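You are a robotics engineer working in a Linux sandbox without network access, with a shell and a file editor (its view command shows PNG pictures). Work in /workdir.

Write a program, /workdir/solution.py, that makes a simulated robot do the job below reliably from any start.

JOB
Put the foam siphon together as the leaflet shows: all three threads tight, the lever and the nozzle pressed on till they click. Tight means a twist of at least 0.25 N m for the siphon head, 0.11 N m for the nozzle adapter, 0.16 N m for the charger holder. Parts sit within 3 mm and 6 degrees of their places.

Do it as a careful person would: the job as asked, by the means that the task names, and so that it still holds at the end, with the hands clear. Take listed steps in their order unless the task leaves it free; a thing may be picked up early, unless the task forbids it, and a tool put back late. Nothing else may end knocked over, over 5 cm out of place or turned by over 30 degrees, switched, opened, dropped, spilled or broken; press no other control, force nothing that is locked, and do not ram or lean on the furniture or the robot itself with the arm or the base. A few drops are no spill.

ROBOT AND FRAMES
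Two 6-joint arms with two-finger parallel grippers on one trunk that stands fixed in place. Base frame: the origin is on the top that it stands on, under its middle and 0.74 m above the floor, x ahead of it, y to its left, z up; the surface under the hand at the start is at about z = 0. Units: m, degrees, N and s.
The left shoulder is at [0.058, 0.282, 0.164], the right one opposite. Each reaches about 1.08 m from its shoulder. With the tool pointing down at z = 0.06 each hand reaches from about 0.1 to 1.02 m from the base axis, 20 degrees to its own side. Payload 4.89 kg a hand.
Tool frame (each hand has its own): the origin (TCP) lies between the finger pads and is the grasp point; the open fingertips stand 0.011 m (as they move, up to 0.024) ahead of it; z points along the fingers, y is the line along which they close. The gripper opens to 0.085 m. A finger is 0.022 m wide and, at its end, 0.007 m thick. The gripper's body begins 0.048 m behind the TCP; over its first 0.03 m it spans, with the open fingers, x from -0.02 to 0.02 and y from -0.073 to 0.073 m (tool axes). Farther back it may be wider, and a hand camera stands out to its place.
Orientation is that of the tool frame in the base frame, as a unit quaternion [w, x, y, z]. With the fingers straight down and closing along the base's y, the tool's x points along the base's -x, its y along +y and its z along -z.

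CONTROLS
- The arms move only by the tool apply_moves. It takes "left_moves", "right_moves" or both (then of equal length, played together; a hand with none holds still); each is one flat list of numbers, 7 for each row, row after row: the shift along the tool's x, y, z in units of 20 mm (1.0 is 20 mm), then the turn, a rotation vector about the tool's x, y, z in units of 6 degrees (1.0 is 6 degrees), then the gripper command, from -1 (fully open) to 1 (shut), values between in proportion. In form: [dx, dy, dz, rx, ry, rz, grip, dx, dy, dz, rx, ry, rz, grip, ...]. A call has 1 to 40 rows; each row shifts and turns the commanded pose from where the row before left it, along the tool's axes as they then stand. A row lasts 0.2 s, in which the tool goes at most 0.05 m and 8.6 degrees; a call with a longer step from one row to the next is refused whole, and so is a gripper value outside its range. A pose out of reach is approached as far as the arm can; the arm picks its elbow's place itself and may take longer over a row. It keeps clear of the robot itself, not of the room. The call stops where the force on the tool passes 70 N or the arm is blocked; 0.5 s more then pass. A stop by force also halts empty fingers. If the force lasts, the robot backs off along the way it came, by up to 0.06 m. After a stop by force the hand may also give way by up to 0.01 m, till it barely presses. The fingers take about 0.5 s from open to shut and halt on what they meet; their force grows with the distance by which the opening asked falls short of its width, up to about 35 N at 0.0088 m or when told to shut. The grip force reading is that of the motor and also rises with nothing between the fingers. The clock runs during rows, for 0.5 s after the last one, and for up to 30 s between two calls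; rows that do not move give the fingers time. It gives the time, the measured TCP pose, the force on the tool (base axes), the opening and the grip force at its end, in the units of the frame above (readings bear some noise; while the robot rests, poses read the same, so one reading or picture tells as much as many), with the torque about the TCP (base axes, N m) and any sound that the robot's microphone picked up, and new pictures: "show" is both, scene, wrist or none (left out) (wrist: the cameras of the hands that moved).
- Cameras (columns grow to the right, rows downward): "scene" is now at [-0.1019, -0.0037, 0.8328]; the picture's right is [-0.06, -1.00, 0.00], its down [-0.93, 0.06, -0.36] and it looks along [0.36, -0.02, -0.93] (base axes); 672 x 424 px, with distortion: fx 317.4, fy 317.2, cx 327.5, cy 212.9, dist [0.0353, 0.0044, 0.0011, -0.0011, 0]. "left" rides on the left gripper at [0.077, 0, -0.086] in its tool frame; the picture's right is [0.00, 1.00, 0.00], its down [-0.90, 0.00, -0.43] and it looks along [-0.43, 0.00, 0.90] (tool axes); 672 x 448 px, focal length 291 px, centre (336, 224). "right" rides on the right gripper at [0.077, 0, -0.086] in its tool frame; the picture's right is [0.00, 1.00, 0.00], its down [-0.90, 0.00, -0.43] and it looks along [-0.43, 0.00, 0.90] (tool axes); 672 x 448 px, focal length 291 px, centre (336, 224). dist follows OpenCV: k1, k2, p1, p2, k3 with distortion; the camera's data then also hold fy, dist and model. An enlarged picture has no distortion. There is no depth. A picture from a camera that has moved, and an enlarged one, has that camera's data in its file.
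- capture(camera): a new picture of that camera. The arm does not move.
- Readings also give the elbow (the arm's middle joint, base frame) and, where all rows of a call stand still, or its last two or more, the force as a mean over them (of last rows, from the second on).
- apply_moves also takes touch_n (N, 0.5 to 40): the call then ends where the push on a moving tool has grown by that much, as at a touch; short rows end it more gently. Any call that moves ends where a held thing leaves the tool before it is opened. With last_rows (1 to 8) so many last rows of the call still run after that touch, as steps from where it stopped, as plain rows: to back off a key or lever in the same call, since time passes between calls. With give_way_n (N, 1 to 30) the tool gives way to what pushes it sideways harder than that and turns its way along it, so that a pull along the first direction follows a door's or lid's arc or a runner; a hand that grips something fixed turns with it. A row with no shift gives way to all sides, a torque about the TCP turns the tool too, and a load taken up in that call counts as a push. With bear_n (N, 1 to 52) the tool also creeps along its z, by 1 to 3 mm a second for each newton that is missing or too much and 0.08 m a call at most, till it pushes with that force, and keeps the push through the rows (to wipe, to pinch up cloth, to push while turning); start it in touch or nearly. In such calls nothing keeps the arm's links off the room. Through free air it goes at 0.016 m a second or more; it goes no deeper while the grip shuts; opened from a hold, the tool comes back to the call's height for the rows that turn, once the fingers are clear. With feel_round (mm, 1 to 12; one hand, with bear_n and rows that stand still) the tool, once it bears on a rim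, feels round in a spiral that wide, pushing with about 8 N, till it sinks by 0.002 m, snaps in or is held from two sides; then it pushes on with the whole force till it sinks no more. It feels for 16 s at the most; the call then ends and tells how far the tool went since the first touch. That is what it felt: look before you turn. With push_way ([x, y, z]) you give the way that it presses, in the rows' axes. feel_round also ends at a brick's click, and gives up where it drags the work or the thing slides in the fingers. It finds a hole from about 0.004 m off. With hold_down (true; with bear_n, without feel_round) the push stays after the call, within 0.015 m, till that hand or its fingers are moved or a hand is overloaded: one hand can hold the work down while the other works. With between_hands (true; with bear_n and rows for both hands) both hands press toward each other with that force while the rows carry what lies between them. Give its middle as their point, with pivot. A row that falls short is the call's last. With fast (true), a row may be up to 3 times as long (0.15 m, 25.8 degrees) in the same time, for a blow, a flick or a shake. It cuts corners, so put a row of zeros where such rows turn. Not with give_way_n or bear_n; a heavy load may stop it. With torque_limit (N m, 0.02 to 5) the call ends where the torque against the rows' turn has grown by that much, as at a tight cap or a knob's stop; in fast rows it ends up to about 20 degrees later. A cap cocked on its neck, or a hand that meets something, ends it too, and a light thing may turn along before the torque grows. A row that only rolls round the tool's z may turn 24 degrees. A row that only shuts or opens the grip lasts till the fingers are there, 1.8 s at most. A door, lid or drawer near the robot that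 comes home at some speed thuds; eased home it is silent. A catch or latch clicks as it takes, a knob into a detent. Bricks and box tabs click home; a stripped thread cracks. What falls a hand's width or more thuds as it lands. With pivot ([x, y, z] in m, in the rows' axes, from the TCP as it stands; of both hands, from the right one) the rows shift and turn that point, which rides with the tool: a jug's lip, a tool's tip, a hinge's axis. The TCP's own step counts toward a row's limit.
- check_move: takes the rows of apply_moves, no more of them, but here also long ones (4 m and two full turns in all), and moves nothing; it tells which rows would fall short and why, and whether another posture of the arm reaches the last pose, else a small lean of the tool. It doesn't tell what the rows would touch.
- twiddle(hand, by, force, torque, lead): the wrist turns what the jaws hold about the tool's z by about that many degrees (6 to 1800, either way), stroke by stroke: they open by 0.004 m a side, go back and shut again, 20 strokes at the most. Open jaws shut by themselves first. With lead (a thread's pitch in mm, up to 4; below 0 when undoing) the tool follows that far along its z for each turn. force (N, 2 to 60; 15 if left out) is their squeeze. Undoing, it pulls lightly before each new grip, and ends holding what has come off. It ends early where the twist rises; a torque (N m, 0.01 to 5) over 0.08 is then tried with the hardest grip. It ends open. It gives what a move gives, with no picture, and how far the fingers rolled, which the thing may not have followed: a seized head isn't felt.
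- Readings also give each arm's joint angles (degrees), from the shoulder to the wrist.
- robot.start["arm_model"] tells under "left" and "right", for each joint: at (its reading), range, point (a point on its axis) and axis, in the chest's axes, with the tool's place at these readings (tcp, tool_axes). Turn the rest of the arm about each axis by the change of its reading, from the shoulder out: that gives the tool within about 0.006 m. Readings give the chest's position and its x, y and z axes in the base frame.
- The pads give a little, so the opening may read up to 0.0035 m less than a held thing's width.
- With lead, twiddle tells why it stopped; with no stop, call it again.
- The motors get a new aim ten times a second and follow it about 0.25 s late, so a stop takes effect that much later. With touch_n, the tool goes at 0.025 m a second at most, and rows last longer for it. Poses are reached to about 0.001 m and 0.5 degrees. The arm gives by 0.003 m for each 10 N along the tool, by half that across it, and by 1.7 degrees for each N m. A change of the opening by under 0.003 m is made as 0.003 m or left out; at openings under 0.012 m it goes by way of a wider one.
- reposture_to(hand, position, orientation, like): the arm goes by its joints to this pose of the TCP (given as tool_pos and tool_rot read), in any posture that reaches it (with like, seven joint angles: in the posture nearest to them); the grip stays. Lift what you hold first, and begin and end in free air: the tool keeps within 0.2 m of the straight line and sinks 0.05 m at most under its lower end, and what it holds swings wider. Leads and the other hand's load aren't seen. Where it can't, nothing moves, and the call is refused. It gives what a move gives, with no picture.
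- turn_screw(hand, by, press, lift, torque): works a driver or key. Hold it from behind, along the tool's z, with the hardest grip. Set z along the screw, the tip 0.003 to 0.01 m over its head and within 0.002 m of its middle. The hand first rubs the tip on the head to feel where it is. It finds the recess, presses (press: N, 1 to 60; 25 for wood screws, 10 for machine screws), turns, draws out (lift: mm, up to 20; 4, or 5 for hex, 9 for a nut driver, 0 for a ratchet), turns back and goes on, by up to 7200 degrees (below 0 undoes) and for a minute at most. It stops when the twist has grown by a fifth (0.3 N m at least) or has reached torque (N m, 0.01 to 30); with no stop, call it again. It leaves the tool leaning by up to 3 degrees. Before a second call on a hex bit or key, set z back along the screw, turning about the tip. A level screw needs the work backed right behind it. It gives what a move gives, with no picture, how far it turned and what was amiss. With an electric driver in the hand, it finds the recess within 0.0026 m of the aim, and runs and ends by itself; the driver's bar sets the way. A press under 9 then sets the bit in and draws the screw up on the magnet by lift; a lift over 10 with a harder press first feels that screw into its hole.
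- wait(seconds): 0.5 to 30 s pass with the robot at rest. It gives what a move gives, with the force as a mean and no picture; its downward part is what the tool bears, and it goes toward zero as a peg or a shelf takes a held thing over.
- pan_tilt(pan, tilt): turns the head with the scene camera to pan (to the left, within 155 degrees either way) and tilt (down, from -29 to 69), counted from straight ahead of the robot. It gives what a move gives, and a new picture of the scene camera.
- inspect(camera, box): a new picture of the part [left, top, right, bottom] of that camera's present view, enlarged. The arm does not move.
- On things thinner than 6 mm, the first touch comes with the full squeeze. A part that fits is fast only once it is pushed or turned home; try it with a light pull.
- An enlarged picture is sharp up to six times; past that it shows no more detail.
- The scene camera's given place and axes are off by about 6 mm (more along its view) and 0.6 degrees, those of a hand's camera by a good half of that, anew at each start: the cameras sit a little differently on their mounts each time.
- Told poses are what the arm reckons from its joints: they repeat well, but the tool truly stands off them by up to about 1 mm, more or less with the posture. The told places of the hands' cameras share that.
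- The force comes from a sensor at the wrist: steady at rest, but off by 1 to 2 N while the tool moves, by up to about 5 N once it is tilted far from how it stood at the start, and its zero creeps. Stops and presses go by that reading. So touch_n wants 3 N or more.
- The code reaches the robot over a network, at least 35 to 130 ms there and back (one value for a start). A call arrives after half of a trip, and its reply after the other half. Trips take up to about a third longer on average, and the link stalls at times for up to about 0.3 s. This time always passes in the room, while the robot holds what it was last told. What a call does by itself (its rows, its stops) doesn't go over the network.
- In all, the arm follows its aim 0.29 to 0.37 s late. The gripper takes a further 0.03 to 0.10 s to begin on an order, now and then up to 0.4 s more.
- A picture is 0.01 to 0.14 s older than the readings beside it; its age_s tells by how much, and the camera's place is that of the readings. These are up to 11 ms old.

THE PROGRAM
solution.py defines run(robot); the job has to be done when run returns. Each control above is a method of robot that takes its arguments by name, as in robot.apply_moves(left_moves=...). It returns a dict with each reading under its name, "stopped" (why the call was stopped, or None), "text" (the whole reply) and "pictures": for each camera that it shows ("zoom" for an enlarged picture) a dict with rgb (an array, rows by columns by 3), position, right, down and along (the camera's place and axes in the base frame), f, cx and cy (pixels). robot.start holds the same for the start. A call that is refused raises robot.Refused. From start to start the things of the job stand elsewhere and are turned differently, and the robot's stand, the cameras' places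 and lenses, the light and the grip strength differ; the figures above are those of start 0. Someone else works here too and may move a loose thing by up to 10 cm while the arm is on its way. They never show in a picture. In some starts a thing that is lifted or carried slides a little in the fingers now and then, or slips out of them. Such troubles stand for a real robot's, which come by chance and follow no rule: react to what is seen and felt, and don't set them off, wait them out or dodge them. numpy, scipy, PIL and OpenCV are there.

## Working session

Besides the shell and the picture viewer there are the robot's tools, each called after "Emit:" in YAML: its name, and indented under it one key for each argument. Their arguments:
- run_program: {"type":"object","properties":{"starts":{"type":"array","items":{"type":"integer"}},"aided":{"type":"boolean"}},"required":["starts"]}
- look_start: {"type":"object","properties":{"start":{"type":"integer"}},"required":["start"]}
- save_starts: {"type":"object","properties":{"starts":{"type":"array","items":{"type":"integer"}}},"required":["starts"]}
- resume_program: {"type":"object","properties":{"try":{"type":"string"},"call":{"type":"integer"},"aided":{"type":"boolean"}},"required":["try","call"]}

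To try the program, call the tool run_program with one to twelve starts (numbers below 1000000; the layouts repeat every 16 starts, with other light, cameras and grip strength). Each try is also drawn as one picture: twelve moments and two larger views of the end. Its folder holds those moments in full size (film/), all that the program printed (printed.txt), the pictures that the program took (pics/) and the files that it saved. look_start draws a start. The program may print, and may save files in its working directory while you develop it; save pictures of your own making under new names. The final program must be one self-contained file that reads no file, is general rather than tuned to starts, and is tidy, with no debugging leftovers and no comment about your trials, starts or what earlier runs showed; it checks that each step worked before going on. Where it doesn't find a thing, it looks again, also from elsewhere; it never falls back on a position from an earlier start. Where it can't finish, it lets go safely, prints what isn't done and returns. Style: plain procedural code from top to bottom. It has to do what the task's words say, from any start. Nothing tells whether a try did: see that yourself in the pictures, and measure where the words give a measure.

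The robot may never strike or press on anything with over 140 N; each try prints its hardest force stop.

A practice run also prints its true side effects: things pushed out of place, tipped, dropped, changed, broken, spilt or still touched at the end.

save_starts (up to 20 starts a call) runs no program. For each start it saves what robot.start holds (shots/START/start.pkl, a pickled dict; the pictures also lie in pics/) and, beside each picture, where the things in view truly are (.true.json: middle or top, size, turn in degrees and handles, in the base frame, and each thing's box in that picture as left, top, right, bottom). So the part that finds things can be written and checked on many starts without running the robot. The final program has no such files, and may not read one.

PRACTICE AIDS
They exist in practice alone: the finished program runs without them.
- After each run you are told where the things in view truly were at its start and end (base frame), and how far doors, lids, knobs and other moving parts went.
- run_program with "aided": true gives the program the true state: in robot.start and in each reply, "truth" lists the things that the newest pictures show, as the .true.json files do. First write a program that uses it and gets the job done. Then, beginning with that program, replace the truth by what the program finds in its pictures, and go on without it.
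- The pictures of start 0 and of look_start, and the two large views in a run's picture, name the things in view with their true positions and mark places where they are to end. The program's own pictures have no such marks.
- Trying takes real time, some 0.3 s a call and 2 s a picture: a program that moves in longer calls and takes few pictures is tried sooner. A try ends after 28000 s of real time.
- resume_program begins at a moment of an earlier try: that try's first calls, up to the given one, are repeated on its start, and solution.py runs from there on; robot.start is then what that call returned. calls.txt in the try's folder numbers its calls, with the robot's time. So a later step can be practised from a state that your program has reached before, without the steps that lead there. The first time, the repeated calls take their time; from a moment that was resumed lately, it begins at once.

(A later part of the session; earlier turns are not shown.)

```bash
cd /workdir; cat dev/p0_head.py dev/p1_shapes.py dev/p2_arm.py
```

```text
"""Put the foam siphon together with two arms and their hand cameras."""
import itertools
from types import SimpleNamespace

import cv2
import numpy as np
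from scipy.spatial.distance import cdist
from scipy.spatial.transform import Rotation

HANDS = ("left", "right")
SIDE = {"left": 1, "right": -1}
OTHER = {"left": "right", "right": "left"}
UP = np.array([0.0, 0.0, 1.0])
FULL_OPENING = 0.085

# All that is known at present about the robot and the things on the table.
W = SimpleNamespace()


class Trouble(Exception):
    """A step did not work out."""


def attempt(step, *arguments):
    """Try a step and tell whether it worked."""
    try:
        step(*arguments)
    except (Trouble, W.robot.Refused) as trouble:
        print(f"{step.__name__}: {trouble}")
        return False
    return True


# ---------------------------------------------------------------- poses (4 x 4 matrices)

def turn(axis, degrees):
    c, s = np.cos(np.radians(degrees)), np.sin(np.radians(degrees))
    i, j = {"x": (1, 2), "y": (2, 0), "z": (0, 1)}[axis]
    pose = np.eye(4)
    pose[i, i], pose[i, j], pose[j, i], pose[j, j] = c, -s, s, c
    return pose


def shift(x, y, z):
    pose = np.eye(4)
    pose[:3, 3] = x, y, z
    return pose


def twist(vector):
    """The pose for a shift (m) followed by a rotation vector (rad)."""
    pose = shift(*vector[:3])
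    pose[:3, :3] = cv2.Rodrigues(np.array(vector[3:], float))[0]
    return pose


def untwist(pose):
    return np.r_[pose[:3, 3], Rotation.from_matrix(pose[:3, :3]).as_rotvec()]


def inverse(pose):
    result = np.eye(4)
    result[:3, :3] = pose[:3, :3].T
    result[:3, 3] = -pose[:3, :3].T @ pose[:3, 3]
    return result


def apply(pose, points):
    return np.asarray(points) @ pose[:3, :3].T + pose[:3, 3]


def unit(vectors):
    return vectors / (np.linalg.norm(vectors, axis=-1, keepdims=True) + 1e-12)


def angle(a, b):
    return float(np.degrees(np.arccos(np.clip(unit(a) @ unit(b), -1, 1))))


def heading(vector):
    return float(np.degrees(np.arctan2(vector[1], vector[0])))


def raised(pose, height):
    return shift(0, 0, height) @ pose


def between(a, b, share):
    """The pose that share of the straight way from a to b."""
    return a @ twist(share * untwist(inverse(a) @ b))


DOWN = turn("y", 180)


# ---------------------------------------------------------------- shapes (dimensions in mm)

CELL = 0.0002


def lathe(profile, at=(0, 0, 0)):
    """A turned solid from the (radius, height) corners of its section, counterclockwise."""
    profile = np.array(profile, float) / 1000
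    radius, low, high = profile[:, 0].max(), profile[:, 1].min(), profile[:, 1].max()
    cells = np.zeros((int((high - low) / CELL) + 5, int(radius / CELL) + 3), np.uint8)
    cv2.fillPoly(cells, [np.round((profile - (0, low)) / CELL + (0, 2)).astype(np.int32)], 1)
    return SimpleNamespace(profile=profile, pose=shift(*np.divide(at, 1000)),
                           normals=unit((np.roll(profile, -1, 0) - profile)[:, ::-1] * (1, -1)),
                           box=np.array([(-radius, -radius, low), (radius, radius, high)]),
                           cells=cv2.erode(cells, np.ones((3, 3), np.uint8)) > 0)


def block(low, high, pose=np.eye(4)):
    return SimpleNamespace(profile=None, pose=pose, box=np.array([low, high], float) / 1000)


def rod_balls(a, b, radius):
    """A rod as balls (x, y, z, radius)."""
    count = int(np.linalg.norm(np.subtract(b, a)) / (0.6 * radius)) + 2
    return np.c_[np.linspace(a, b, count), np.full(count, radius)]


def box_balls(low, high, radius):
    """A box as balls that about fill it."""
    low, high = np.array(low, float), np.array(high, float)
    radius = min(radius, (high - low).min() / 2)
    ticks = [np.linspace(a + 0.7 * radius, b - 0.7 * radius, max(1, round((b - a) / (1.6 * radius))))
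             if b - a > 2.4 * radius else [(a + b) / 2] for a, b in zip(low, high)]
    return np.array([(*point, 1.15 * radius) for point in itertools.product(*ticks)])


def moved(pose, balls):
    return np.c_[apply(pose, balls[:, :3]), balls[:, 3]]


def solid_balls(solid):
    """Balls that about fill a solid."""
    if solid.profile is None:
        low, high = solid.box
        thick = max(0.02 * (high - low).max() - (high - low).min() / 2, 0)
        return moved(solid.pose, box_balls(low - thick, high + thick, max(0.008, 0.07 * (high - low).max())))
    balls, (_, _, low), (radius, _, high) = [], *solid.box
    size = min(radius / 2.5, (high - low) / 2)
    heights = low + CELL * np.arange(len(solid.cells))
    for z in np.linspace(low + 0.9 * size, high - 0.9 * size, round((high - low) / size / 1.3)):
        ring = (np.flatnonzero(solid.cells[np.abs(heights - z) < 0.6 * size].any(0)).max() + 2) * CELL - 0.9 * size
        phi = np.linspace(0, 2 * np.pi, max(1, int(5 * ring / size)), endpoint=False)
        balls += [(ring * np.cos(a), ring * np.sin(a), z, size) for a in phi]
        balls += [(0, 0, z, size)] if ring < 3 * size else []
    return moved(solid.pose, np.array(balls))


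def solid_corners(solid):
    if solid.profile is None:
        return list(itertools.product(*solid.box.T))
    return [(r * np.cos(a), r * np.sin(a), z) for r, z in solid.profile for a in np.radians(range(0, 360, 15))]


def shape(*solids, covers=()):
    """A thing made of solids. Its covers are other solids, which only hide parts of it."""
    balls = np.vstack([solid_balls(solid) for solid in solids])
    corners = np.vstack([apply(solid.pose, solid_corners(solid)) for solid in solids])
    low, high = corners.min(0), corners.max(0)
    return SimpleNamespace(solids=solids, covers=covers, balls=balls, corners=corners, middle=(low + high) / 2,
                           size=(high - low).max())


def cup(radius, bore, low, high, x, y):
    return lathe([(0, low), (radius, low), (radius, high), (bore, high), (bore, low + 1), (0, low + 1)], (x, y, 0))


SHAPES = {
    "bottle": shape(lathe([(0, 0), (26, 0), (29, 3), (29, 115.5), (22.5, 130), (22.5, 146), (19.9, 146), (18.9, 145),
                           (18.9, 130), (25, 115.5), (25, 4), (0, 4)])),
    "sieve": shape(lathe([(0, 0), (16, 0), (16, 24), (22, 24), (22, 26.5), (15, 26.5), (15, 36), (11.7, 36),
                          (11.7, 2), (0, 2)])),
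    "gasket": shape(lathe([(16.1, 0), (22.1, 0), (22.1, 5), (16.1, 5)])),
    "head": shape(lathe([(23, 0), (29, 0), (29, 32.3), (27.3, 34), (0, 34), (0, 28), (23, 28)]),
                  cup(11.8, 10.3, 34, 56, 15, 0), cup(7, 4.8, 34, 48, -15.3, 0), block((-6, -23.5, 34), (0, -17.5, 42))),
    "valve": shape(lathe([(0, 0), (2.2, 0), (3.5, 1.3), (3.5, 14), (6.1, 14), (6.1, 22.6), (4.7, 24), (0, 24)])),
    "adapter": shape(lathe([(8.2, 0), (9.7, 0), (10.4, 2.5), (10.4, 24), (7.7, 26), (4, 26), (4, 35), (3, 36), (0, 36),
                            (0, 22), (7.3, 22), (7.3, 1)])),
    "lever": shape(block((-8, -6.5, 0), (8, 6.5, 16)),
                   block((-8, -43, -2.1), (8, 0, 2.1), shift(0, -0.0065, 0.013) @ turn("x", 36))),
    "charger": shape(lathe([(0, 0), (4.3, 0), (4.3, 5), (8.9, 13.7), (8.9, 56), (6.7, 61.6), (3.8, 65), (0, 65)])),
    "holder": shape(lathe([(12.6, 0), (13.7, 0), (14.5, 1.5), (14.7, 56.8), (9.4, 60), (0, 60), (0, 56), (12.6, 56)])),
    "nozzle": shape(lathe([(5.6, 0), (8, 0), (8, 29.4), (6.5, 42), (4.4, 42), (4.6, 1)])),
    "black rack": shape(block((-85, -80, 0), (85, 80, 8)), cup(21, 18, 8, 34, 46, 42), cup(9, 4, 8, 21, -43, -48),
                        lathe([(0, 8), (17, 8), (17, 20), (13, 20), (13, 24), (0, 24)], (45, -40, 0))),
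    "white rack": shape(block((-85, -80, 0), (85, 80, 8)), cup(13, 9.5, 8, 36, 52, 44), block((-57, -57, 8), (-43, -43, 24))),
    "blue rack": shape(block((-45, -90, 0), (45, 90, 16))),
    "soda gun": shape(block((-35, -80, 16), (35, 80, 55)), block((55, -120, 0), (300, 120, 80)),
                      block((-5, 150, 0), (400, 330, 270))),
    "leaflet": shape(block((-210, 0, 0), (210, 3, 278), shift(0, -0.096, 0.003) @ turn("x", -20))),
}

PARTS = ("bottle", "sieve", "gasket", "head", "valve", "adapter", "lever", "charger", "holder", "nozzle")
ON_FOOT, ON_SIDE, ON_TOP = np.eye(4), turn("x", 90), turn("x", 180)
for name, tint, height, rests in (
        ("bottle", "red", 0.05, [ON_FOOT, ON_SIDE]),
        ("sieve", "shiny", 0.028, [ON_FOOT, turn("x", 76), ON_TOP]),
        ("gasket", "blue", 0.02, [ON_FOOT, turn("x", 28), ON_SIDE]),
        ("head", "shiny", 0.035, [ON_FOOT, ON_SIDE, turn("y", 160)]),
        ("valve", "white", 0.019, [ON_FOOT, ON_SIDE, ON_TOP]),
        ("adapter", "shiny", 0.014, [ON_SIDE, ON_FOOT]),
        ("lever", "dark", 0.01, [turn("y", 90), turn("y", -90), turn("x", 144), turn("x", -19)]),
        ("charger", "gold", 0.03, [ON_FOOT, ON_SIDE]),
        ("holder", "dark", 0.018, [ON_SIDE, ON_FOOT, ON_TOP]),
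        ("nozzle", "green", 0.01, [ON_SIDE, ON_FOOT, ON_TOP]),
        ("black rack", "black", 0.008, [ON_FOOT]),
        ("white rack", "white", 0.008, [ON_FOOT]),
        ("blue rack", "navy", 0.016, [ON_FOOT])):
    SHAPES[name].tint, SHAPES[name].height, SHAPES[name].rests = tint, height, rests

# The open finger pads in the tool frame, by which a hand's camera is set true.
PADS = shape(*[block((x, min(side * a, side * b), -26.5), (11, max(side * a, side * b), z))
               for side in (1, -1) for x, a, b, z in ((-11, 42.55, 43.8, 11), (7.5, 43.8, 48.9, 7.8))])


# ---------------------------------------------------------------- the arms

LOWEST = np.array([-165.0, -90, 8, -62, 8, -171])
HIGHEST = np.array([165.0, 105, 151, 268, 165, 171])
UPPER_ARM, FOREARM, WRIST_ASIDE, WRIST_AHEAD, WRIST_TO_TCP = 0.425, 0.392, 0.134, 0.1, 0.242


def shoulder(hand):
    return np.array([0.06, SIDE[hand] * 0.42, 0.164])


def link_frames(hand, q):
    s = SIDE[hand]
    base = shift(*shoulder(hand)) @ turn("z", -s * q[0])
    upper = base @ turn("y", q[1])
    fore = upper @ shift(0, 0, UPPER_ARM) @ turn("y", q[2])
    wrist = fore @ shift(0, -s * WRIST_ASIDE, FOREARM) @ turn("y", -q[3])
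    flange = wrist @ shift(WRIST_AHEAD, 0, 0) @ turn("x", s * (q[4] - 90))
    return base, upper, fore, wrist, flange @ shift(0, 0, -WRIST_TO_TCP) @ turn("z", s * q[5]) @ DOWN


def joints_for(hand, tool):
    """The joint angles for a pose of the tool with the elbow up, or None if it is out of reach."""
    s = SIDE[hand]
    wrist = tool[:3, 3] - WRIST_TO_TCP * tool[:3, 2] - shoulder(hand)
    reach = np.hypot(wrist[0], wrist[1])
    if reach < WRIST_ASIDE + 0.02:
        return None
    pan = (heading(wrist) + np.degrees(np.arcsin(s * WRIST_ASIDE / reach)) + 180) % 360 - 180
    local = turn("z", -pan) @ tool
    roll = np.degrees(np.arcsin(np.clip(local[1, 2], -1, 1)))
    pitch = np.degrees(np.arctan2(-local[0, 2], -local[2, 2]))
    x, _, z = apply(turn("z", -pan), wrist) - WRIST_AHEAD * turn("y", pitch)[:3, 0]
    cosine = (x * x + z * z - UPPER_ARM ** 2 - FOREARM ** 2) / (2 * UPPER_ARM * FOREARM)
    if abs(cosine) > 1:
        return None
    elbow = np.arccos(cosine)
    lift = np.degrees(np.arctan2(x, z) - np.arctan2(FOREARM * np.sin(elbow), UPPER_ARM + FOREARM * cosine))
    spin = heading((turn("x", -roll) @ turn("y", -pitch) @ local @ DOWN)[:3, 0])
    elbow = np.degrees(elbow)
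    q = np.array([-s * pan, lift, elbow, lift + elbow - pitch, 90 + s * roll, s * spin])
    return q if np.all(q > LOWEST) and np.all(q < HIGHEST) else None


def arm_rods(hand, q):
    """The links as rounded rods (both ends, radius), from the foot to the gripper's body; and the tool."""
    s = SIDE[hand]
    base, upper, fore, wrist, tool = link_frames(hand, q)
    rods = [(base, (0, 0, -0.16), (0, 0, -0.1), 0.075),
            (base, (0, 0, -0.1), (0, 0, 0.02), 0.062),
            (upper, (0, -s * 0.04, 0), (0, -s * 0.16, 0), 0.064),
            (upper, (0, -s * 0.138, 0.04), (0, -s * 0.138, UPPER_ARM), 0.052),
            (fore, (0, -s * 0.155, 0), (0, -s * 0.025, 0), 0.062),
            (fore, (0, -s * 0.007, 0), (0, -s * 0.007, FOREARM), 0.042),
            (wrist, (0, s * 0.147, 0), (0, s * 0.01, 0), 0.043),
            (wrist, (-0.015, 0, 0), (0.1, 0, 0), 0.043),
            (tool, (0, 0, -0.262), (0, 0, -0.105), 0.042)]
    ends = np.array([apply(frame, [a, b]) for frame, a, b, _ in rods])
    return ends, np.array([rod[3] for rod in rods]), tool


def fingertip(opening):
    """How far the fingertips stand ahead of the TCP."""
    return np.sqrt(0.0572 ** 2 - (opening / 2 - 0.005) ** 2) - 0.0325


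def hand_boxes(opening):
    """Fingers, linkage, palm and camera as boxes (low corner, high corner) in the tool frame."""
    tip, y = fingertip(opening), opening / 2
    finger = [[(-0.011, y, tip - 0.038), (0.011, y + 0.007, tip)],
              [(-0.011, y + 0.007, tip - 0.040), (0.011, y + 0.014, tip - 0.005)],
              [(-0.019, y, tip - 0.056), (0.019, y + 0.032, tip - 0.038)],
              [(-0.014, 0, -0.092), (0.014, 0.062 + 0.14 * opening, tip - 0.056)]]
    mirrored = [[(a[0], -b[1], a[2]), (b[0], -a[1], b[2])] for a, b in finger]
    return np.array(finger + mirrored + [[(-0.020, -0.043, -0.1), (0.020, 0.043, -0.048)],
                                         [(-0.038, -0.028, -0.1), (0.038, 0.028, -0.078)],
                                         [(-0.059, -0.019, -0.125), (-0.036, 0.019, -0.078)],
                                         [(0.036, -0.014, -0.122), (0.099, 0.014, -0.078)]])


def arm_balls(hand, q, opening):
    ends, radii, tool = arm_rods(hand, q)
    links = [rod_balls(a, b, radius) for (a, b), radius in zip(ends, radii)]
    return np.vstack(links + [moved(tool, box_balls(*box, 0.014)) for box in hand_boxes(opening)])


def gap_to_rods(ends, radii, balls):
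    along = ends[:, 1] - ends[:, 0]
    offset = balls[None, :, :3] - ends[:, None, 0]
    share = np.clip(np.einsum("rbi,ri->rb", offset, along) / (along ** 2).sum(1)[:, None], 0, 1)
    offset = offset - share[..., None] * along[:, None]
    return np.sqrt(np.einsum("rbi,rbi->rb", offset, offset)) - radii[:, None] - balls[:, 3]


def gap_to_boxes(boxes, tool, balls):
    local = apply(inverse(tool), balls[:, :3])[None]
    outside = np.maximum(np.maximum(boxes[:, None, 0] - local, local - boxes[:, None, 1]), 0)
    return np.sqrt(np.einsum("rbi,rbi->rb", outside, outside)) - balls[:, 3]


MAST = np.vstack([rod_balls((0, 0, 0), (0, 0, 0.075), 0.052),
                  box_balls((-0.13, -0.026, 0.09), (0.055, 0.026, 0.13), 0.013),
                  rod_balls((0, 0, 0.12), (-0.15, 0, 0.78), 0.023),
                  [(-0.14, 0, 0.82, 0.09)]])
# The window wall behind the table (as one huge ball), and the bench on the right with all that is on it.
ROOM = np.vstack([(100.69, 0, 0.4, 100), rod_balls((0.36, -0.95, 0), (0.36, -1.6, 0), 0.3)])
```

```bash
cd /workdir; cat dev/p3_move.py dev/p4_camera.py
```

```text
# ---------------------------------------------------------------- moving

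PARKED = np.array([-115.0, -2, 90, 88, 90, 0])
JOINT_WEIGHTS = np.array([1, 1, 1, 0.8, 0.8, 0.4])
ROBOT_MARGIN = 0.008
ARM_MARGIN = 0.024
FOREARM_MARGIN = 0.028
LINK_MARGINS = np.array([0, 0, -0.004, 0.016, 0.02, 0.032, 0.024, 0.02, 0.006])
PLATE = 0.008  # the height of the racks' plates
FLOORS = np.array([-0.006, -0.006, PLATE, PLATE] * 2 + [PLATE] * 4)  # how low each of a hand's boxes may go


def take_in(reply):
    """Note the readings of a reply."""
    W.reply = reply
    W.heard += str(reply.get("heard", ""))
    for hand in HANDS:
        w, x, y, z = reply[hand + "_tool_rot"]
        W.tool[hand] = shift(*reply[hand + "_tool_pos"])
        W.tool[hand][:3, :3] = Rotation.from_quat([x, y, z, w]).as_matrix()
        W.q[hand] = np.delete(reply[hand + "_joint angles"], 2)
        W.opening[hand] = reply[hand + "_opening"]
        if W.held[hand]:
            W.pose[W.held[hand]] = W.tool[hand] @ W.grip[hand]
    return reply


def send(hand, steps, **options):
    """Move a tool by these steps (shift and rotation vector), one row each, with its fingers as they are asked to be."""
    grip = float(np.clip(1 - 2 * W.asked[hand] / FULL_OPENING, -1, 1))
    rows = [[*(step[:3] / 0.02), *(np.degrees(step[3:]) / 6), grip] for step in steps]
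    reply = take_in(W.robot.apply_moves(**{hand + "_moves": np.ravel(rows).tolist()}, **options))
    if W.held[hand] and ("left the tool" in (reply["stopped"] or "") or "thud" in str(reply.get("heard"))):
        check_load(hand)
    return reply


def play(hand, poses, rest=2, **options):
    """Take the tool through these poses, and then let it rest for some rows."""
    steps = [untwist(inverse(a) @ b) for a, b in zip([W.tool[hand]] + poses, poses)]
    return send(hand, steps + [np.zeros(6)] * rest, **options)


def line(start, goal, step=0.04, degrees=8.0):
    """Poses on the straight way to a goal."""
    way = untwist(inverse(start) @ goal)
    count = int(max(np.linalg.norm(way[:3]) / step, np.degrees(np.linalg.norm(way[3:])) / degrees)) + 1
    return [start @ twist(way * (i + 1) / count) for i in range(count)]


def follow(hand, poses, **options):
    """Play any number of poses. Tells whether the arm was stopped on the way."""
    while len(poses) > 38:
        if play(hand, poses[:38], 1, **options)["stopped"]:
            return True
        poses = line(W.tool[hand], poses[38]) + poses[39:]
    return bool(play(hand, poses, **options)["stopped"])


def straight(hand, goal, step=0.03, **options):
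    return follow(hand, line(W.tool[hand], goal, step), **options)


def set_fingers(hand, opening):
    W.asked[hand] = opening
    return play(hand, [])


def miss(a, b):
    """How far two poses are apart, in m and in degrees."""
    way = untwist(inverse(a) @ b)
    return np.linalg.norm(way[:3]), np.degrees(np.linalg.norm(way[3:]))


def is_plate(balls):
    return np.abs(balls[:, 2] - PLATE / 2) < 1e-4


def obstacles(hand, leave_out=(), other_q=None):
    """All that this hand must not meet, as balls."""
    other = OTHER[hand]
    things = balls_of(set(W.pose) - {*leave_out, W.held[hand], None if other_q is None else W.held[other]})
    arm = arm_balls(other, W.q[other] if other_q is None else other_q, W.opening[other])
    arm[:, 3] += np.where(arm[:, 3] > 0.03, ARM_MARGIN, ROBOT_MARGIN)
    return np.vstack([ROOM, MAST + (0, 0, 0, ROBOT_MARGIN), arm, things[~is_plate(things)]])


def clearance(hand, q, opening, balls, load=None):
    """The least gap between the arm, with the load in its hand, and the balls or the table. Below zero if it meets itself."""
    ends, radii, tool = arm_rods(hand, q)
    boxes, padded = hand_boxes(opening), radii + LINK_MARGINS
    near = balls[np.linalg.norm(balls[:, :3] - tool[:3, 3], axis=1) - balls[:, 3] < 0.2]
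    inner = np.vstack([rod_balls(*ends[i], radii[i] + ROBOT_MARGIN) for i in (0, 1, 2, 3)])
    own = np.vstack([inner, rod_balls(*ends[5], radii[5] + FOREARM_MARGIN)])
    if min(gap_to_boxes(boxes, tool, own).min(), gap_to_rods(ends[7:], radii[7:], inner).min()) < 0:
        return -1.0
    lowest = tool[2, 3] + np.minimum(boxes[:, 0] * tool[2, :3], boxes[:, 1] * tool[2, :3]).sum(1)
    gaps = [gap_to_rods(ends[2:], padded[2:], balls).min(), gap_to_boxes(boxes, tool, near).min(initial=1),
            (ends[5:, :, 2].min(1) - padded[5:]).min() - PLATE, (lowest - FLOORS).min()]
    if load is not None:
        load, near = moved(tool, load), np.vstack([near, own])
        gaps += [(cdist(load[:, :3], near[:, :3]) - load[:, 3:] - near[:, 3]).min(), (load[:, 2] - load[:, 3]).min()]
    return min(gaps)


def room(hand, tool, opening, balls, load=None):
    """The clearance at a pose of the tool; far below zero if it is out of reach."""
    q = joints_for(hand, tool)
    return -1.0 if q is None else clearance(hand, q, opening, balls, load)


def load_of(hand):
    return moved(W.grip[hand], SHAPES[W.held[hand]].balls) if W.held[hand] else None


def joint_line(a, b):
    count = int(np.abs((b - a) * (1, 1, 1, 1, 1, 0.7)).max() / 4) + 1
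    return [a + (b - a) * (i + 1) / count for i in range(count)]


def tool_line(hand, a, b):
    """Joint angles along a straight way of the tool, or None if the arm cannot follow it."""
    way = [joints_for(hand, pose) for pose in [a] + line(a, b, 0.02, 6)]
    if any(q is None for q in way) or np.abs(np.diff(way, axis=0)).max() > 25:
        return None
    return way[1:]


def travel_height():
    """A height for the TCP at which a hand and its load pass over the siphon, wherever that stands."""
    return max(0.27, balls_of(W.built)[:, 2].max(initial=0) + 0.085)


def plain_routes(hand, q_goal):
    """Ways to a posture: straight if it is near, else up, across and down. A load is not lifted more than need be."""
    start, goal = W.tool[hand], link_frames(hand, q_goal)[-1]
    distance, degrees = miss(start, goal)
    if distance < (0.22 if W.held[hand] else 0.12) and degrees < 100:
        yield tool_line(hand, start, goal)
    low = [0.13, 0.2] if W.held[hand] and max(start[2, 3], goal[2, 3]) < 0.2 else []
    for height in low + list(travel_height() + np.array([0, 0.06, 0.12, 0.18])):
        above_start, above_goal = (raised(pose, max(0, height - pose[2, 3])) for pose in (start, goal))
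        rise, sink = tool_line(hand, start, above_start), tool_line(hand, goal, above_goal)
        if rise and sink:
            yield rise + joint_line(rise[-1], sink[-1]) + sink[-2::-1] + [q_goal]


def winding_route(hand, q_goal, is_clear):
    """A way round all that is in between, found by growing a tree of clear ways from either end till they meet."""
    def branch(tree, way, postures):
        for q in itertools.takewhile(is_clear, postures):
            way = way + [q]
            tree.append(way)
        return way

    def grow(tree, target, steps=None):
        way = tree[np.argmin(np.abs(np.array([way[-1] for way in tree]) - target) @ JOINT_WEIGHTS)]
        return branch(tree, way, joint_line(way[-1], target)[:steps])

    trees = [[[W.q[hand]]], [[q_goal]]]
    for tree, (back, up) in itertools.product(trees, ((0, 0.25), (0.1, 0.1), (0.1, 0))):
        pose = link_frames(hand, tree[0][0])[-1]
        branch(tree, tree[0], tool_line(hand, pose, raised(pose @ shift(0, 0, -back), up)) or [])
    for count in range(400):
        near, far = trees[count % 2], trees[1 - count % 2]
        target = near[W.dice.integers(len(near))][-1] + W.dice.normal(0, 25, 6) / JOINT_WEIGHTS
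        out = grow(near, np.clip(target, LOWEST, HIGHEST), 8)
        back = grow(far, out[-1])
        if np.allclose(out[-1], back[-1]):
            route = back + out[::-1] if count % 2 else out + back[::-1]
            for _ in range(30):
                i, j = sorted(W.dice.choice(len(route), 2, replace=False))
                cut = joint_line(route[i], route[j])
                if len(cut) < j - i and all(map(is_clear, cut)):
                    route = route[:i + 1] + cut + route[j + 1:]
            return route
    return None


def plan_route(hand, q_goal):
    """A route that keeps well clear of everything; near its ends it may be as close as they are."""
    balls, load = obstacles(hand), load_of(hand)
    ends = np.array([W.tool[hand][:3, 3], link_frames(hand, q_goal)[-1][:3, 3]])
    at_ends = np.array([clearance(hand, q, W.opening[hand], balls, load) for q in (W.q[hand], q_goal)])

    def is_clear(q):
        tool = link_frames(hand, q)[-1]
        away = np.linalg.norm(ends - tool[:3, 3], axis=1)
        needed = min(0.015, (np.minimum(at_ends, 0.006) - 0.002 + 0.05 * away).min())
        followed = joints_for(hand, tool)
        return (followed is not None and np.abs(followed - q).max() < 1
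                and clearance(hand, q, W.opening[hand], balls, load) > needed)

    for route in plain_routes(hand, q_goal):
        if route and all(is_clear(route[i]) for i in W.dice.permutation(len(route))):
            return route
    return winding_route(hand, q_goal, is_clear)


def rows_along(hand, route):
    """As few poses as the limits of a row allow, along a route."""
    fine, last = [], W.q[hand]
    for q in route:
        fine += [link_frames(hand, last + (q - last) * share)[-1] for share in (0.25, 0.5, 0.75, 1)]
        last = q
    poses, anchor = [], W.tool[hand]
    for pose, following in zip(fine, fine[1:]):
        distance, degrees = miss(anchor, following)
        if distance > 0.045 or degrees > 8.2:
            poses += line(anchor, pose, 0.048, 8.4)
            anchor = pose
    return poses + line(anchor, fine[-1], 0.048, 8.4)


def reached(hand, goal):
    """Bring the tool to a pose through free air. Tells whether there was a way."""
    if room(hand, goal, W.opening[hand], obstacles(hand), load_of(hand)) < -0.002:
        return False
    for _ in range(3):
        distance, degrees = miss(W.tool[hand], goal)
        if distance < 0.002 and degrees < 1:
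            return True
        route = plan_route(hand, joints_for(hand, goal))
        if route is None:
            return False
        follow(hand, rows_along(hand, route))
        note("stopped", hand, W.tool[hand][:3, 3], W.q[hand], extra(), quiet=not W.reply["stopped"])  #D
        if "force" in (W.reply["stopped"] or ""):
            raise Trouble(f"the {hand} arm met something on its way")
    distance, degrees = miss(W.tool[hand], goal)
    return distance < 0.003 and degrees < 1.5


def travel(hand, goal):
    if not reached(hand, goal):
        raise Trouble(f"no free way for the {hand} arm")


def park(hand):
    """Swing an arm out of the way, after the other one if that is in its way."""
    if not reached(hand, link_frames(hand, PARKED)[-1]):
        for arm in (OTHER[hand], hand):
            travel(arm, link_frames(arm, PARKED)[-1])


def begin(robot):
    W.robot, W.dice = robot, np.random.default_rng(0)
    W.tool, W.q, W.opening, W.grip, W.pose, W.table_colour = {}, {}, {}, {}, {}, {}
    W.built, W.heard, W.holder, W.tries = [], "", None, 0
    W.held = dict.fromkeys(HANDS)
    W.asked = dict.fromkeys(HANDS, FULL_OPENING)
    take_in(robot.start)
    W.lens = robot.start["pictures"]
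    W.told_mount = {hand: inverse(W.tool[hand]) @ told_camera(W.lens[hand]) for hand in HANDS}
    W.mount = dict(W.told_mount)


# ---------------------------------------------------------------- pictures, and fitting shapes to them

def told_camera(picture):
    told = shift(*picture["position"])
    axes = np.array([picture["right"], picture["down"], picture["along"]], float).T
    told[:3, :3] = Rotation.from_matrix(axes).as_matrix()
    return told


def make_view(hand, picture):
    """A picture with the pose of the tool, and with the parts of the robot that may hide things in it."""
    ends, radii, _ = arm_rods(hand, W.q[hand])
    robot = [rod_balls(a, b, radius) for (a, b), radius in zip(ends[:4], radii)]
    robot += [MAST, arm_balls(OTHER[hand], W.q[OTHER[hand]], W.opening[OTHER[hand]])]
    return SimpleNamespace(hand=hand, tool=told_camera(picture) @ inverse(W.told_mount[hand]), opening=W.opening[hand],
                           rgb=np.array(picture["rgb"], np.uint8), f=picture["f"], robot=np.vstack(robot),
                           middle=np.array([picture["cx"], picture["cy"]]) - 0.5, edges={})


def camera_of(view):
    return view.tool @ W.mount[view.hand]


def project(view, points):
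    local = apply(inverse(camera_of(view)), points)
    return view.middle + view.f * local[..., :2] / np.maximum(local[..., 2:], 1e-3)


def in_frame(view, pixels, border=3):
    return np.all((pixels > border) & (pixels < np.array(view.rgb.shape[1::-1]) - 1 - border), axis=-1)


def sample(image, pixels):
    """The picture's values at a table (rows by columns) of places."""
    return cv2.remap(image, pixels.astype(np.float32), None, cv2.INTER_LINEAR, borderMode=cv2.BORDER_REPLICATE)


def solid_outline(solid, eye, spacing):
    """Points, directions and weights of the lines that a solid shows to an eye, all in the solid's frame."""
    lines, rings = [], []
    if solid.profile is None:
        sides = np.array([eye < solid.box[0], eye > solid.box[1]])
        for k, a, b in itertools.product(range(3), (0, 1), (0, 1)):
            i, j = (k + 1) % 3, (k + 2) % 3
            ends = solid.box.copy()
            ends[:, i], ends[:, j] = solid.box[a, i], solid.box[b, j]
            if sides[a, i] or sides[b, j]:
                lines.append((*ends, 0.5 if sides[a, i] and sides[b, j] else 1))
    else:
        corners, normals = solid.profile, solid.normals
        bearing, reach = np.arctan2(eye[1], eye[0]), np.hypot(eye[0], eye[1])
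        for (r, z), (r2, z2), normal, before in zip(corners, np.roll(corners, -1, 0), normals, np.roll(normals, 1, 0)):
            cosine = (normal @ (r, z - eye[2])) / (normal[0] * reach + 1e-12)
            for phi in bearing + np.arccos(cosine) * np.array([1, -1]) if abs(cosine) < 1 and r + r2 else ():
                u = np.array([np.cos(phi), np.sin(phi)])
                lines.append((np.r_[r * u, z], np.r_[r2 * u, z2], 1))
            phi = bearing + np.linspace(0, 2 * np.pi, int(2 * np.pi * r / spacing), endpoint=False)
            toward = np.c_[reach * np.cos(phi - bearing) - r, np.full(len(phi), eye[2] - z)]
            facing = (toward @ normal > 0).astype(int) + (toward @ before > 0)
            weight = np.where(facing == 1, 1.0, np.where(facing == 2, 0.5 * (normal @ before < 0.85), 0))
            rings.append(np.c_[r * np.cos(phi), r * np.sin(phi), 0 * phi + z, -np.sin(phi), np.cos(phi), 0 * phi, weight])
    for a, b, weight in lines:
        count = round(np.linalg.norm(b - a) / spacing)
        shares = (np.arange(count)[:, None] + 0.5) / max(count, 1)
        rings.append(np.c_[a + shares * (b - a), np.tile([*unit(b - a), weight], (count, 1))])
    rows = np.vstack(rings)
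    return rows[rows[:, 6] > 0]


def behind_boxes(boxes, points, eye):
    way = (eye - points + 1e-9)[:, None, None, :]
    shares = (boxes[None] - points[:, None, None, :]) / way
    enter, leave = shares.min(2).max(2), shares.max(2).min(2)
    return ((enter < leave) & (leave > 0) & (enter < 1)).any(1)


def behind_balls(balls, points, eye):
    away, ranges = np.linalg.norm(balls[:, :3] - eye, axis=1), np.linalg.norm(points - eye, axis=1)
    toward, sights = (balls[:, :3] - eye) / away[:, None], (points - eye) / ranges[:, None]
    width = np.arcsin(np.minimum(balls[:, 3] / away, 1))
    middle = unit(sights.sum(0))
    near = toward @ middle > np.cos(width + np.arccos((sights @ middle).min(initial=1)))
    return ((sights @ toward[near].T > np.cos(width[near])) & ((away + balls[:, 3])[near] < ranges[:, None])).any(1)


SIGHT_STEPS = np.r_[np.arange(0.0005, 0.03, 0.001), np.arange(0.03, 0.09, 0.002), np.arange(0.09, 0.17, 0.003)][:, None, None]


def behind_solid(solid, points, eye):
    if solid.profile is None:
        return behind_boxes(solid.box[None] + np.array([[0.0002], [-0.0002]]), points, eye)
    ray = (points + SIGHT_STEPS * unit(eye - points)) / CELL
    rows = np.clip(ray[..., 2] - solid.box[0, 2] / CELL + 2.5, 0, solid.cells.shape[0] - 1).astype(int)
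    columns = np.minimum(np.hypot(ray[..., 0], ray[..., 1]) + 0.5, solid.cells.shape[1] - 1).astype(int)
    return solid.cells[rows, columns].any(0)


def outline(shape, pose, view, spacing, blockers=None):
    """The lines of a shape that a view should show: points and directions in the shape's frame, and weights."""
    camera = camera_of(view)[:3, 3]
    eye = apply(inverse(pose), camera)
    rows = []
    for solid in shape.solids:
        part = solid_outline(solid, apply(inverse(solid.pose), eye), spacing)
        rows.append(np.c_[apply(solid.pose, part[:, :3]), part[:, 3:6] @ solid.pose[:3, :3].T, part[:, 6]])
    rows = np.vstack(rows)
    rows = rows[in_frame(view, project(view, apply(pose, rows[:, :3])))]
    for solid in (*shape.solids, *shape.covers):
        to_solid = inverse(solid.pose)
        rows = rows[~behind_solid(solid, apply(to_solid, rows[:, :3]), apply(to_solid, eye))]
    if blockers is not None:
        points, to_tool = apply(pose, rows[:, :3]), inverse(view.tool)
        hidden = behind_boxes(hand_boxes(view.opening)[:-1], apply(to_tool, points), apply(to_tool, camera))
        rows = rows[~hidden & ~behind_balls(np.vstack([blockers, view.robot]), points, camera)]
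    return rows[:, :3], rows[:, 3:6], rows[:, 6]


def pixels_and_normals(view, pose, points, directions):
    pixels = project(view, apply(pose, points))
    along = unit(project(view, apply(pose, points + 1e-4 * directions)) - pixels)
    return pixels, along[:, ::-1] * (1, -1)


def find_edges(view, pixels, normals, reach):
    """For each point, how far along its normal the nearest clear edge lies (pixels), and how clear it is."""
    blur = 1.5 if view.f > 600 else 0.7
    if "smooth" not in view.edges:
        view.edges["smooth"] = cv2.GaussianBlur(view.rgb.astype(np.float32), (0, 0), blur)
    steps = np.arange(-np.ceil(reach) - 3, np.ceil(reach) + 4)
    across = pixels[:, None] + steps[:, None] * normals[:, None]
    along = blur * normals[:, None, ::-1] * (1, -1)
    profile = sum(sample(view.edges["smooth"], across + k * along) for k in (-2, -1, 0, 1, 2)) / 5
    slope = np.linalg.norm(profile[:, 2:] - profile[:, :-2], axis=2) / 2
    before, here, after = slope[:, :-2], slope[:, 1:-1], slope[:, 2:]
    offsets = steps[2:-2] + np.clip(0.5 * (before - after) / (before - 2 * here + after - 1e-6), -0.5, 0.5)
    clear = ((here >= before) & (here > after)) * here ** 2 / (here ** 2 + (5 / blur) ** 2)
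    best = np.argmax(clear * here ** 0.25 * np.exp(-2 * (offsets / reach) ** 2), axis=1)
    rows = np.arange(len(pixels))
    return offsets[rows, best], clear[rows, best]


def fit(shape, pose, views, spread, reaches=(0.002, 0.0012, 0.0007, 0.0004), blockers=None, spacing=0.0012):
    """Move a shape till its lines lie on the pictures' edges. Gives the pose and the share of lines that do.

    The pose may stray from the given one by about spread (three shifts, three turns in degrees, in its own axes).
    """
    spread = np.array(spread) * (1, 1, 1, np.pi / 180, np.pi / 180, np.pi / 180)
    expected, agreement = pose, 0.0
    for reach in reaches:
        outlines = [outline(shape, pose, view, spacing, blockers) for view in views]
        for _ in range(3):
            matrix, pull, agreed, total = np.diag(spread ** -2), untwist(inverse(pose) @ expected) / spread ** 2, 0, 0
            for view, (points, directions, weights) in zip(views, outlines):
                if len(points) < 5:
                    continue
                camera = camera_of(view)
                local = apply(inverse(camera) @ pose, points)
                pixels, normals = pixels_and_normals(view, pose, points, directions)
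                window = max(reach * view.f / np.median(local[:, 2]), 1.5)
                offsets, clear = find_edges(view, pixels, normals, window)
                push = np.c_[normals, -(normals * local[:, :2]).sum(1) / local[:, 2]] * view.f / local[:, 2:]
                push = push @ camera[:3, :3].T @ pose[:3, :3]
                rates = np.c_[push, np.cross(points, push)]
                agrees = weights * clear / (1 + (1.6 * offsets / window) ** 4)
                trust = agrees * 6 / window ** 2 * min(1, 60 / len(points))
                matrix, pull = matrix + (rates.T * trust) @ rates, pull + (rates.T * trust) @ offsets
                agreed, total = agreed + agrees.sum(), total + weights.sum()
            pose, agreement = pose @ twist(np.linalg.solve(matrix, pull)), agreed / max(total, 25)
    return pose, agreement


def edge_map(view, level):
    """Where a picture, halved so many times, has edges, and their direction (as a doubled angle)."""
    if level not in view.edges:
        image = view.rgb.astype(np.float32)
        for _ in range(level):
            image = cv2.pyrDown(image)
        image = cv2.GaussianBlur(image, (0, 0), 0.7)
        dx, dy = (cv2.Sobel(image, -1, i, 1 - i, scale=1 / 8) for i in (1, 0))
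        xx, yy, xy = (dx * dx).sum(2), (dy * dy).sum(2), (dx * dy).sum(2)
        scale = xx + yy + 30 + 0.5 * cv2.GaussianBlur(xx + yy, (0, 0), 1.5)
        view.edges[level] = np.dstack([xx - yy, 2 * xy]) / scale[..., None]
    return view.edges[level]


def grid(step, x, y, z=0.0):
    """Shifts in steps of this size, up to x, y and z either way."""
    ticks = [step * np.arange(-round(size / step), round(size / step) + 1) for size in (x, y, z)]
    return np.array(list(itertools.product(*ticks)))


def search(shape, pose, views, shifts, step, blockers=None, tint=None):
    """The shift (base frame) that brings a shape's lines best onto edges, and its body onto a tint. With its score."""
    def shifted_pixels(view, points):
        camera = camera_of(view)
        local = apply(inverse(camera) @ pose, points).astype(np.float32) + (shifts @ camera[:3, :3]).astype(np.float32)[:, None]
        return view.middle.astype(np.float32) + np.float32(view.f) * local[..., :2] / local[..., 2:]

    edges, tinted, total = np.zeros(len(shifts)), 0, 20
    for view in views:
        points, directions, weights = outline(shape, pose, view, max(2 * step, shape.size / 25), blockers)
        if len(points) < 5:
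            continue
        _, normals = pixels_and_normals(view, pose, points, directions)
        scale = view.f / apply(inverse(camera_of(view)) @ pose, shape.middle)[2]
        level = int(np.clip(np.round(np.log2(0.8 * step * abs(scale))), 0, 4))
        doubled = np.c_[normals[:, 0] ** 2 - normals[:, 1] ** 2, 2 * normals[:, 0] * normals[:, 1]] * weights[:, None]
        found = sample(edge_map(view, level), shifted_pixels(view, points) / 2 ** level)
        edges, total = edges + found.reshape(len(shifts), -1) @ doubled.ravel().astype(np.float32), total + weights.sum()
        if tint:
            tinted = tinted + sample(tint_map(view, tint), shifted_pixels(view, shape.balls[:, :3])).mean(1)
    scores = edges / total + 0.4 * tinted / len(views)
    return shift(*shifts[np.argmax(scores)]) @ pose, scores.max()
```

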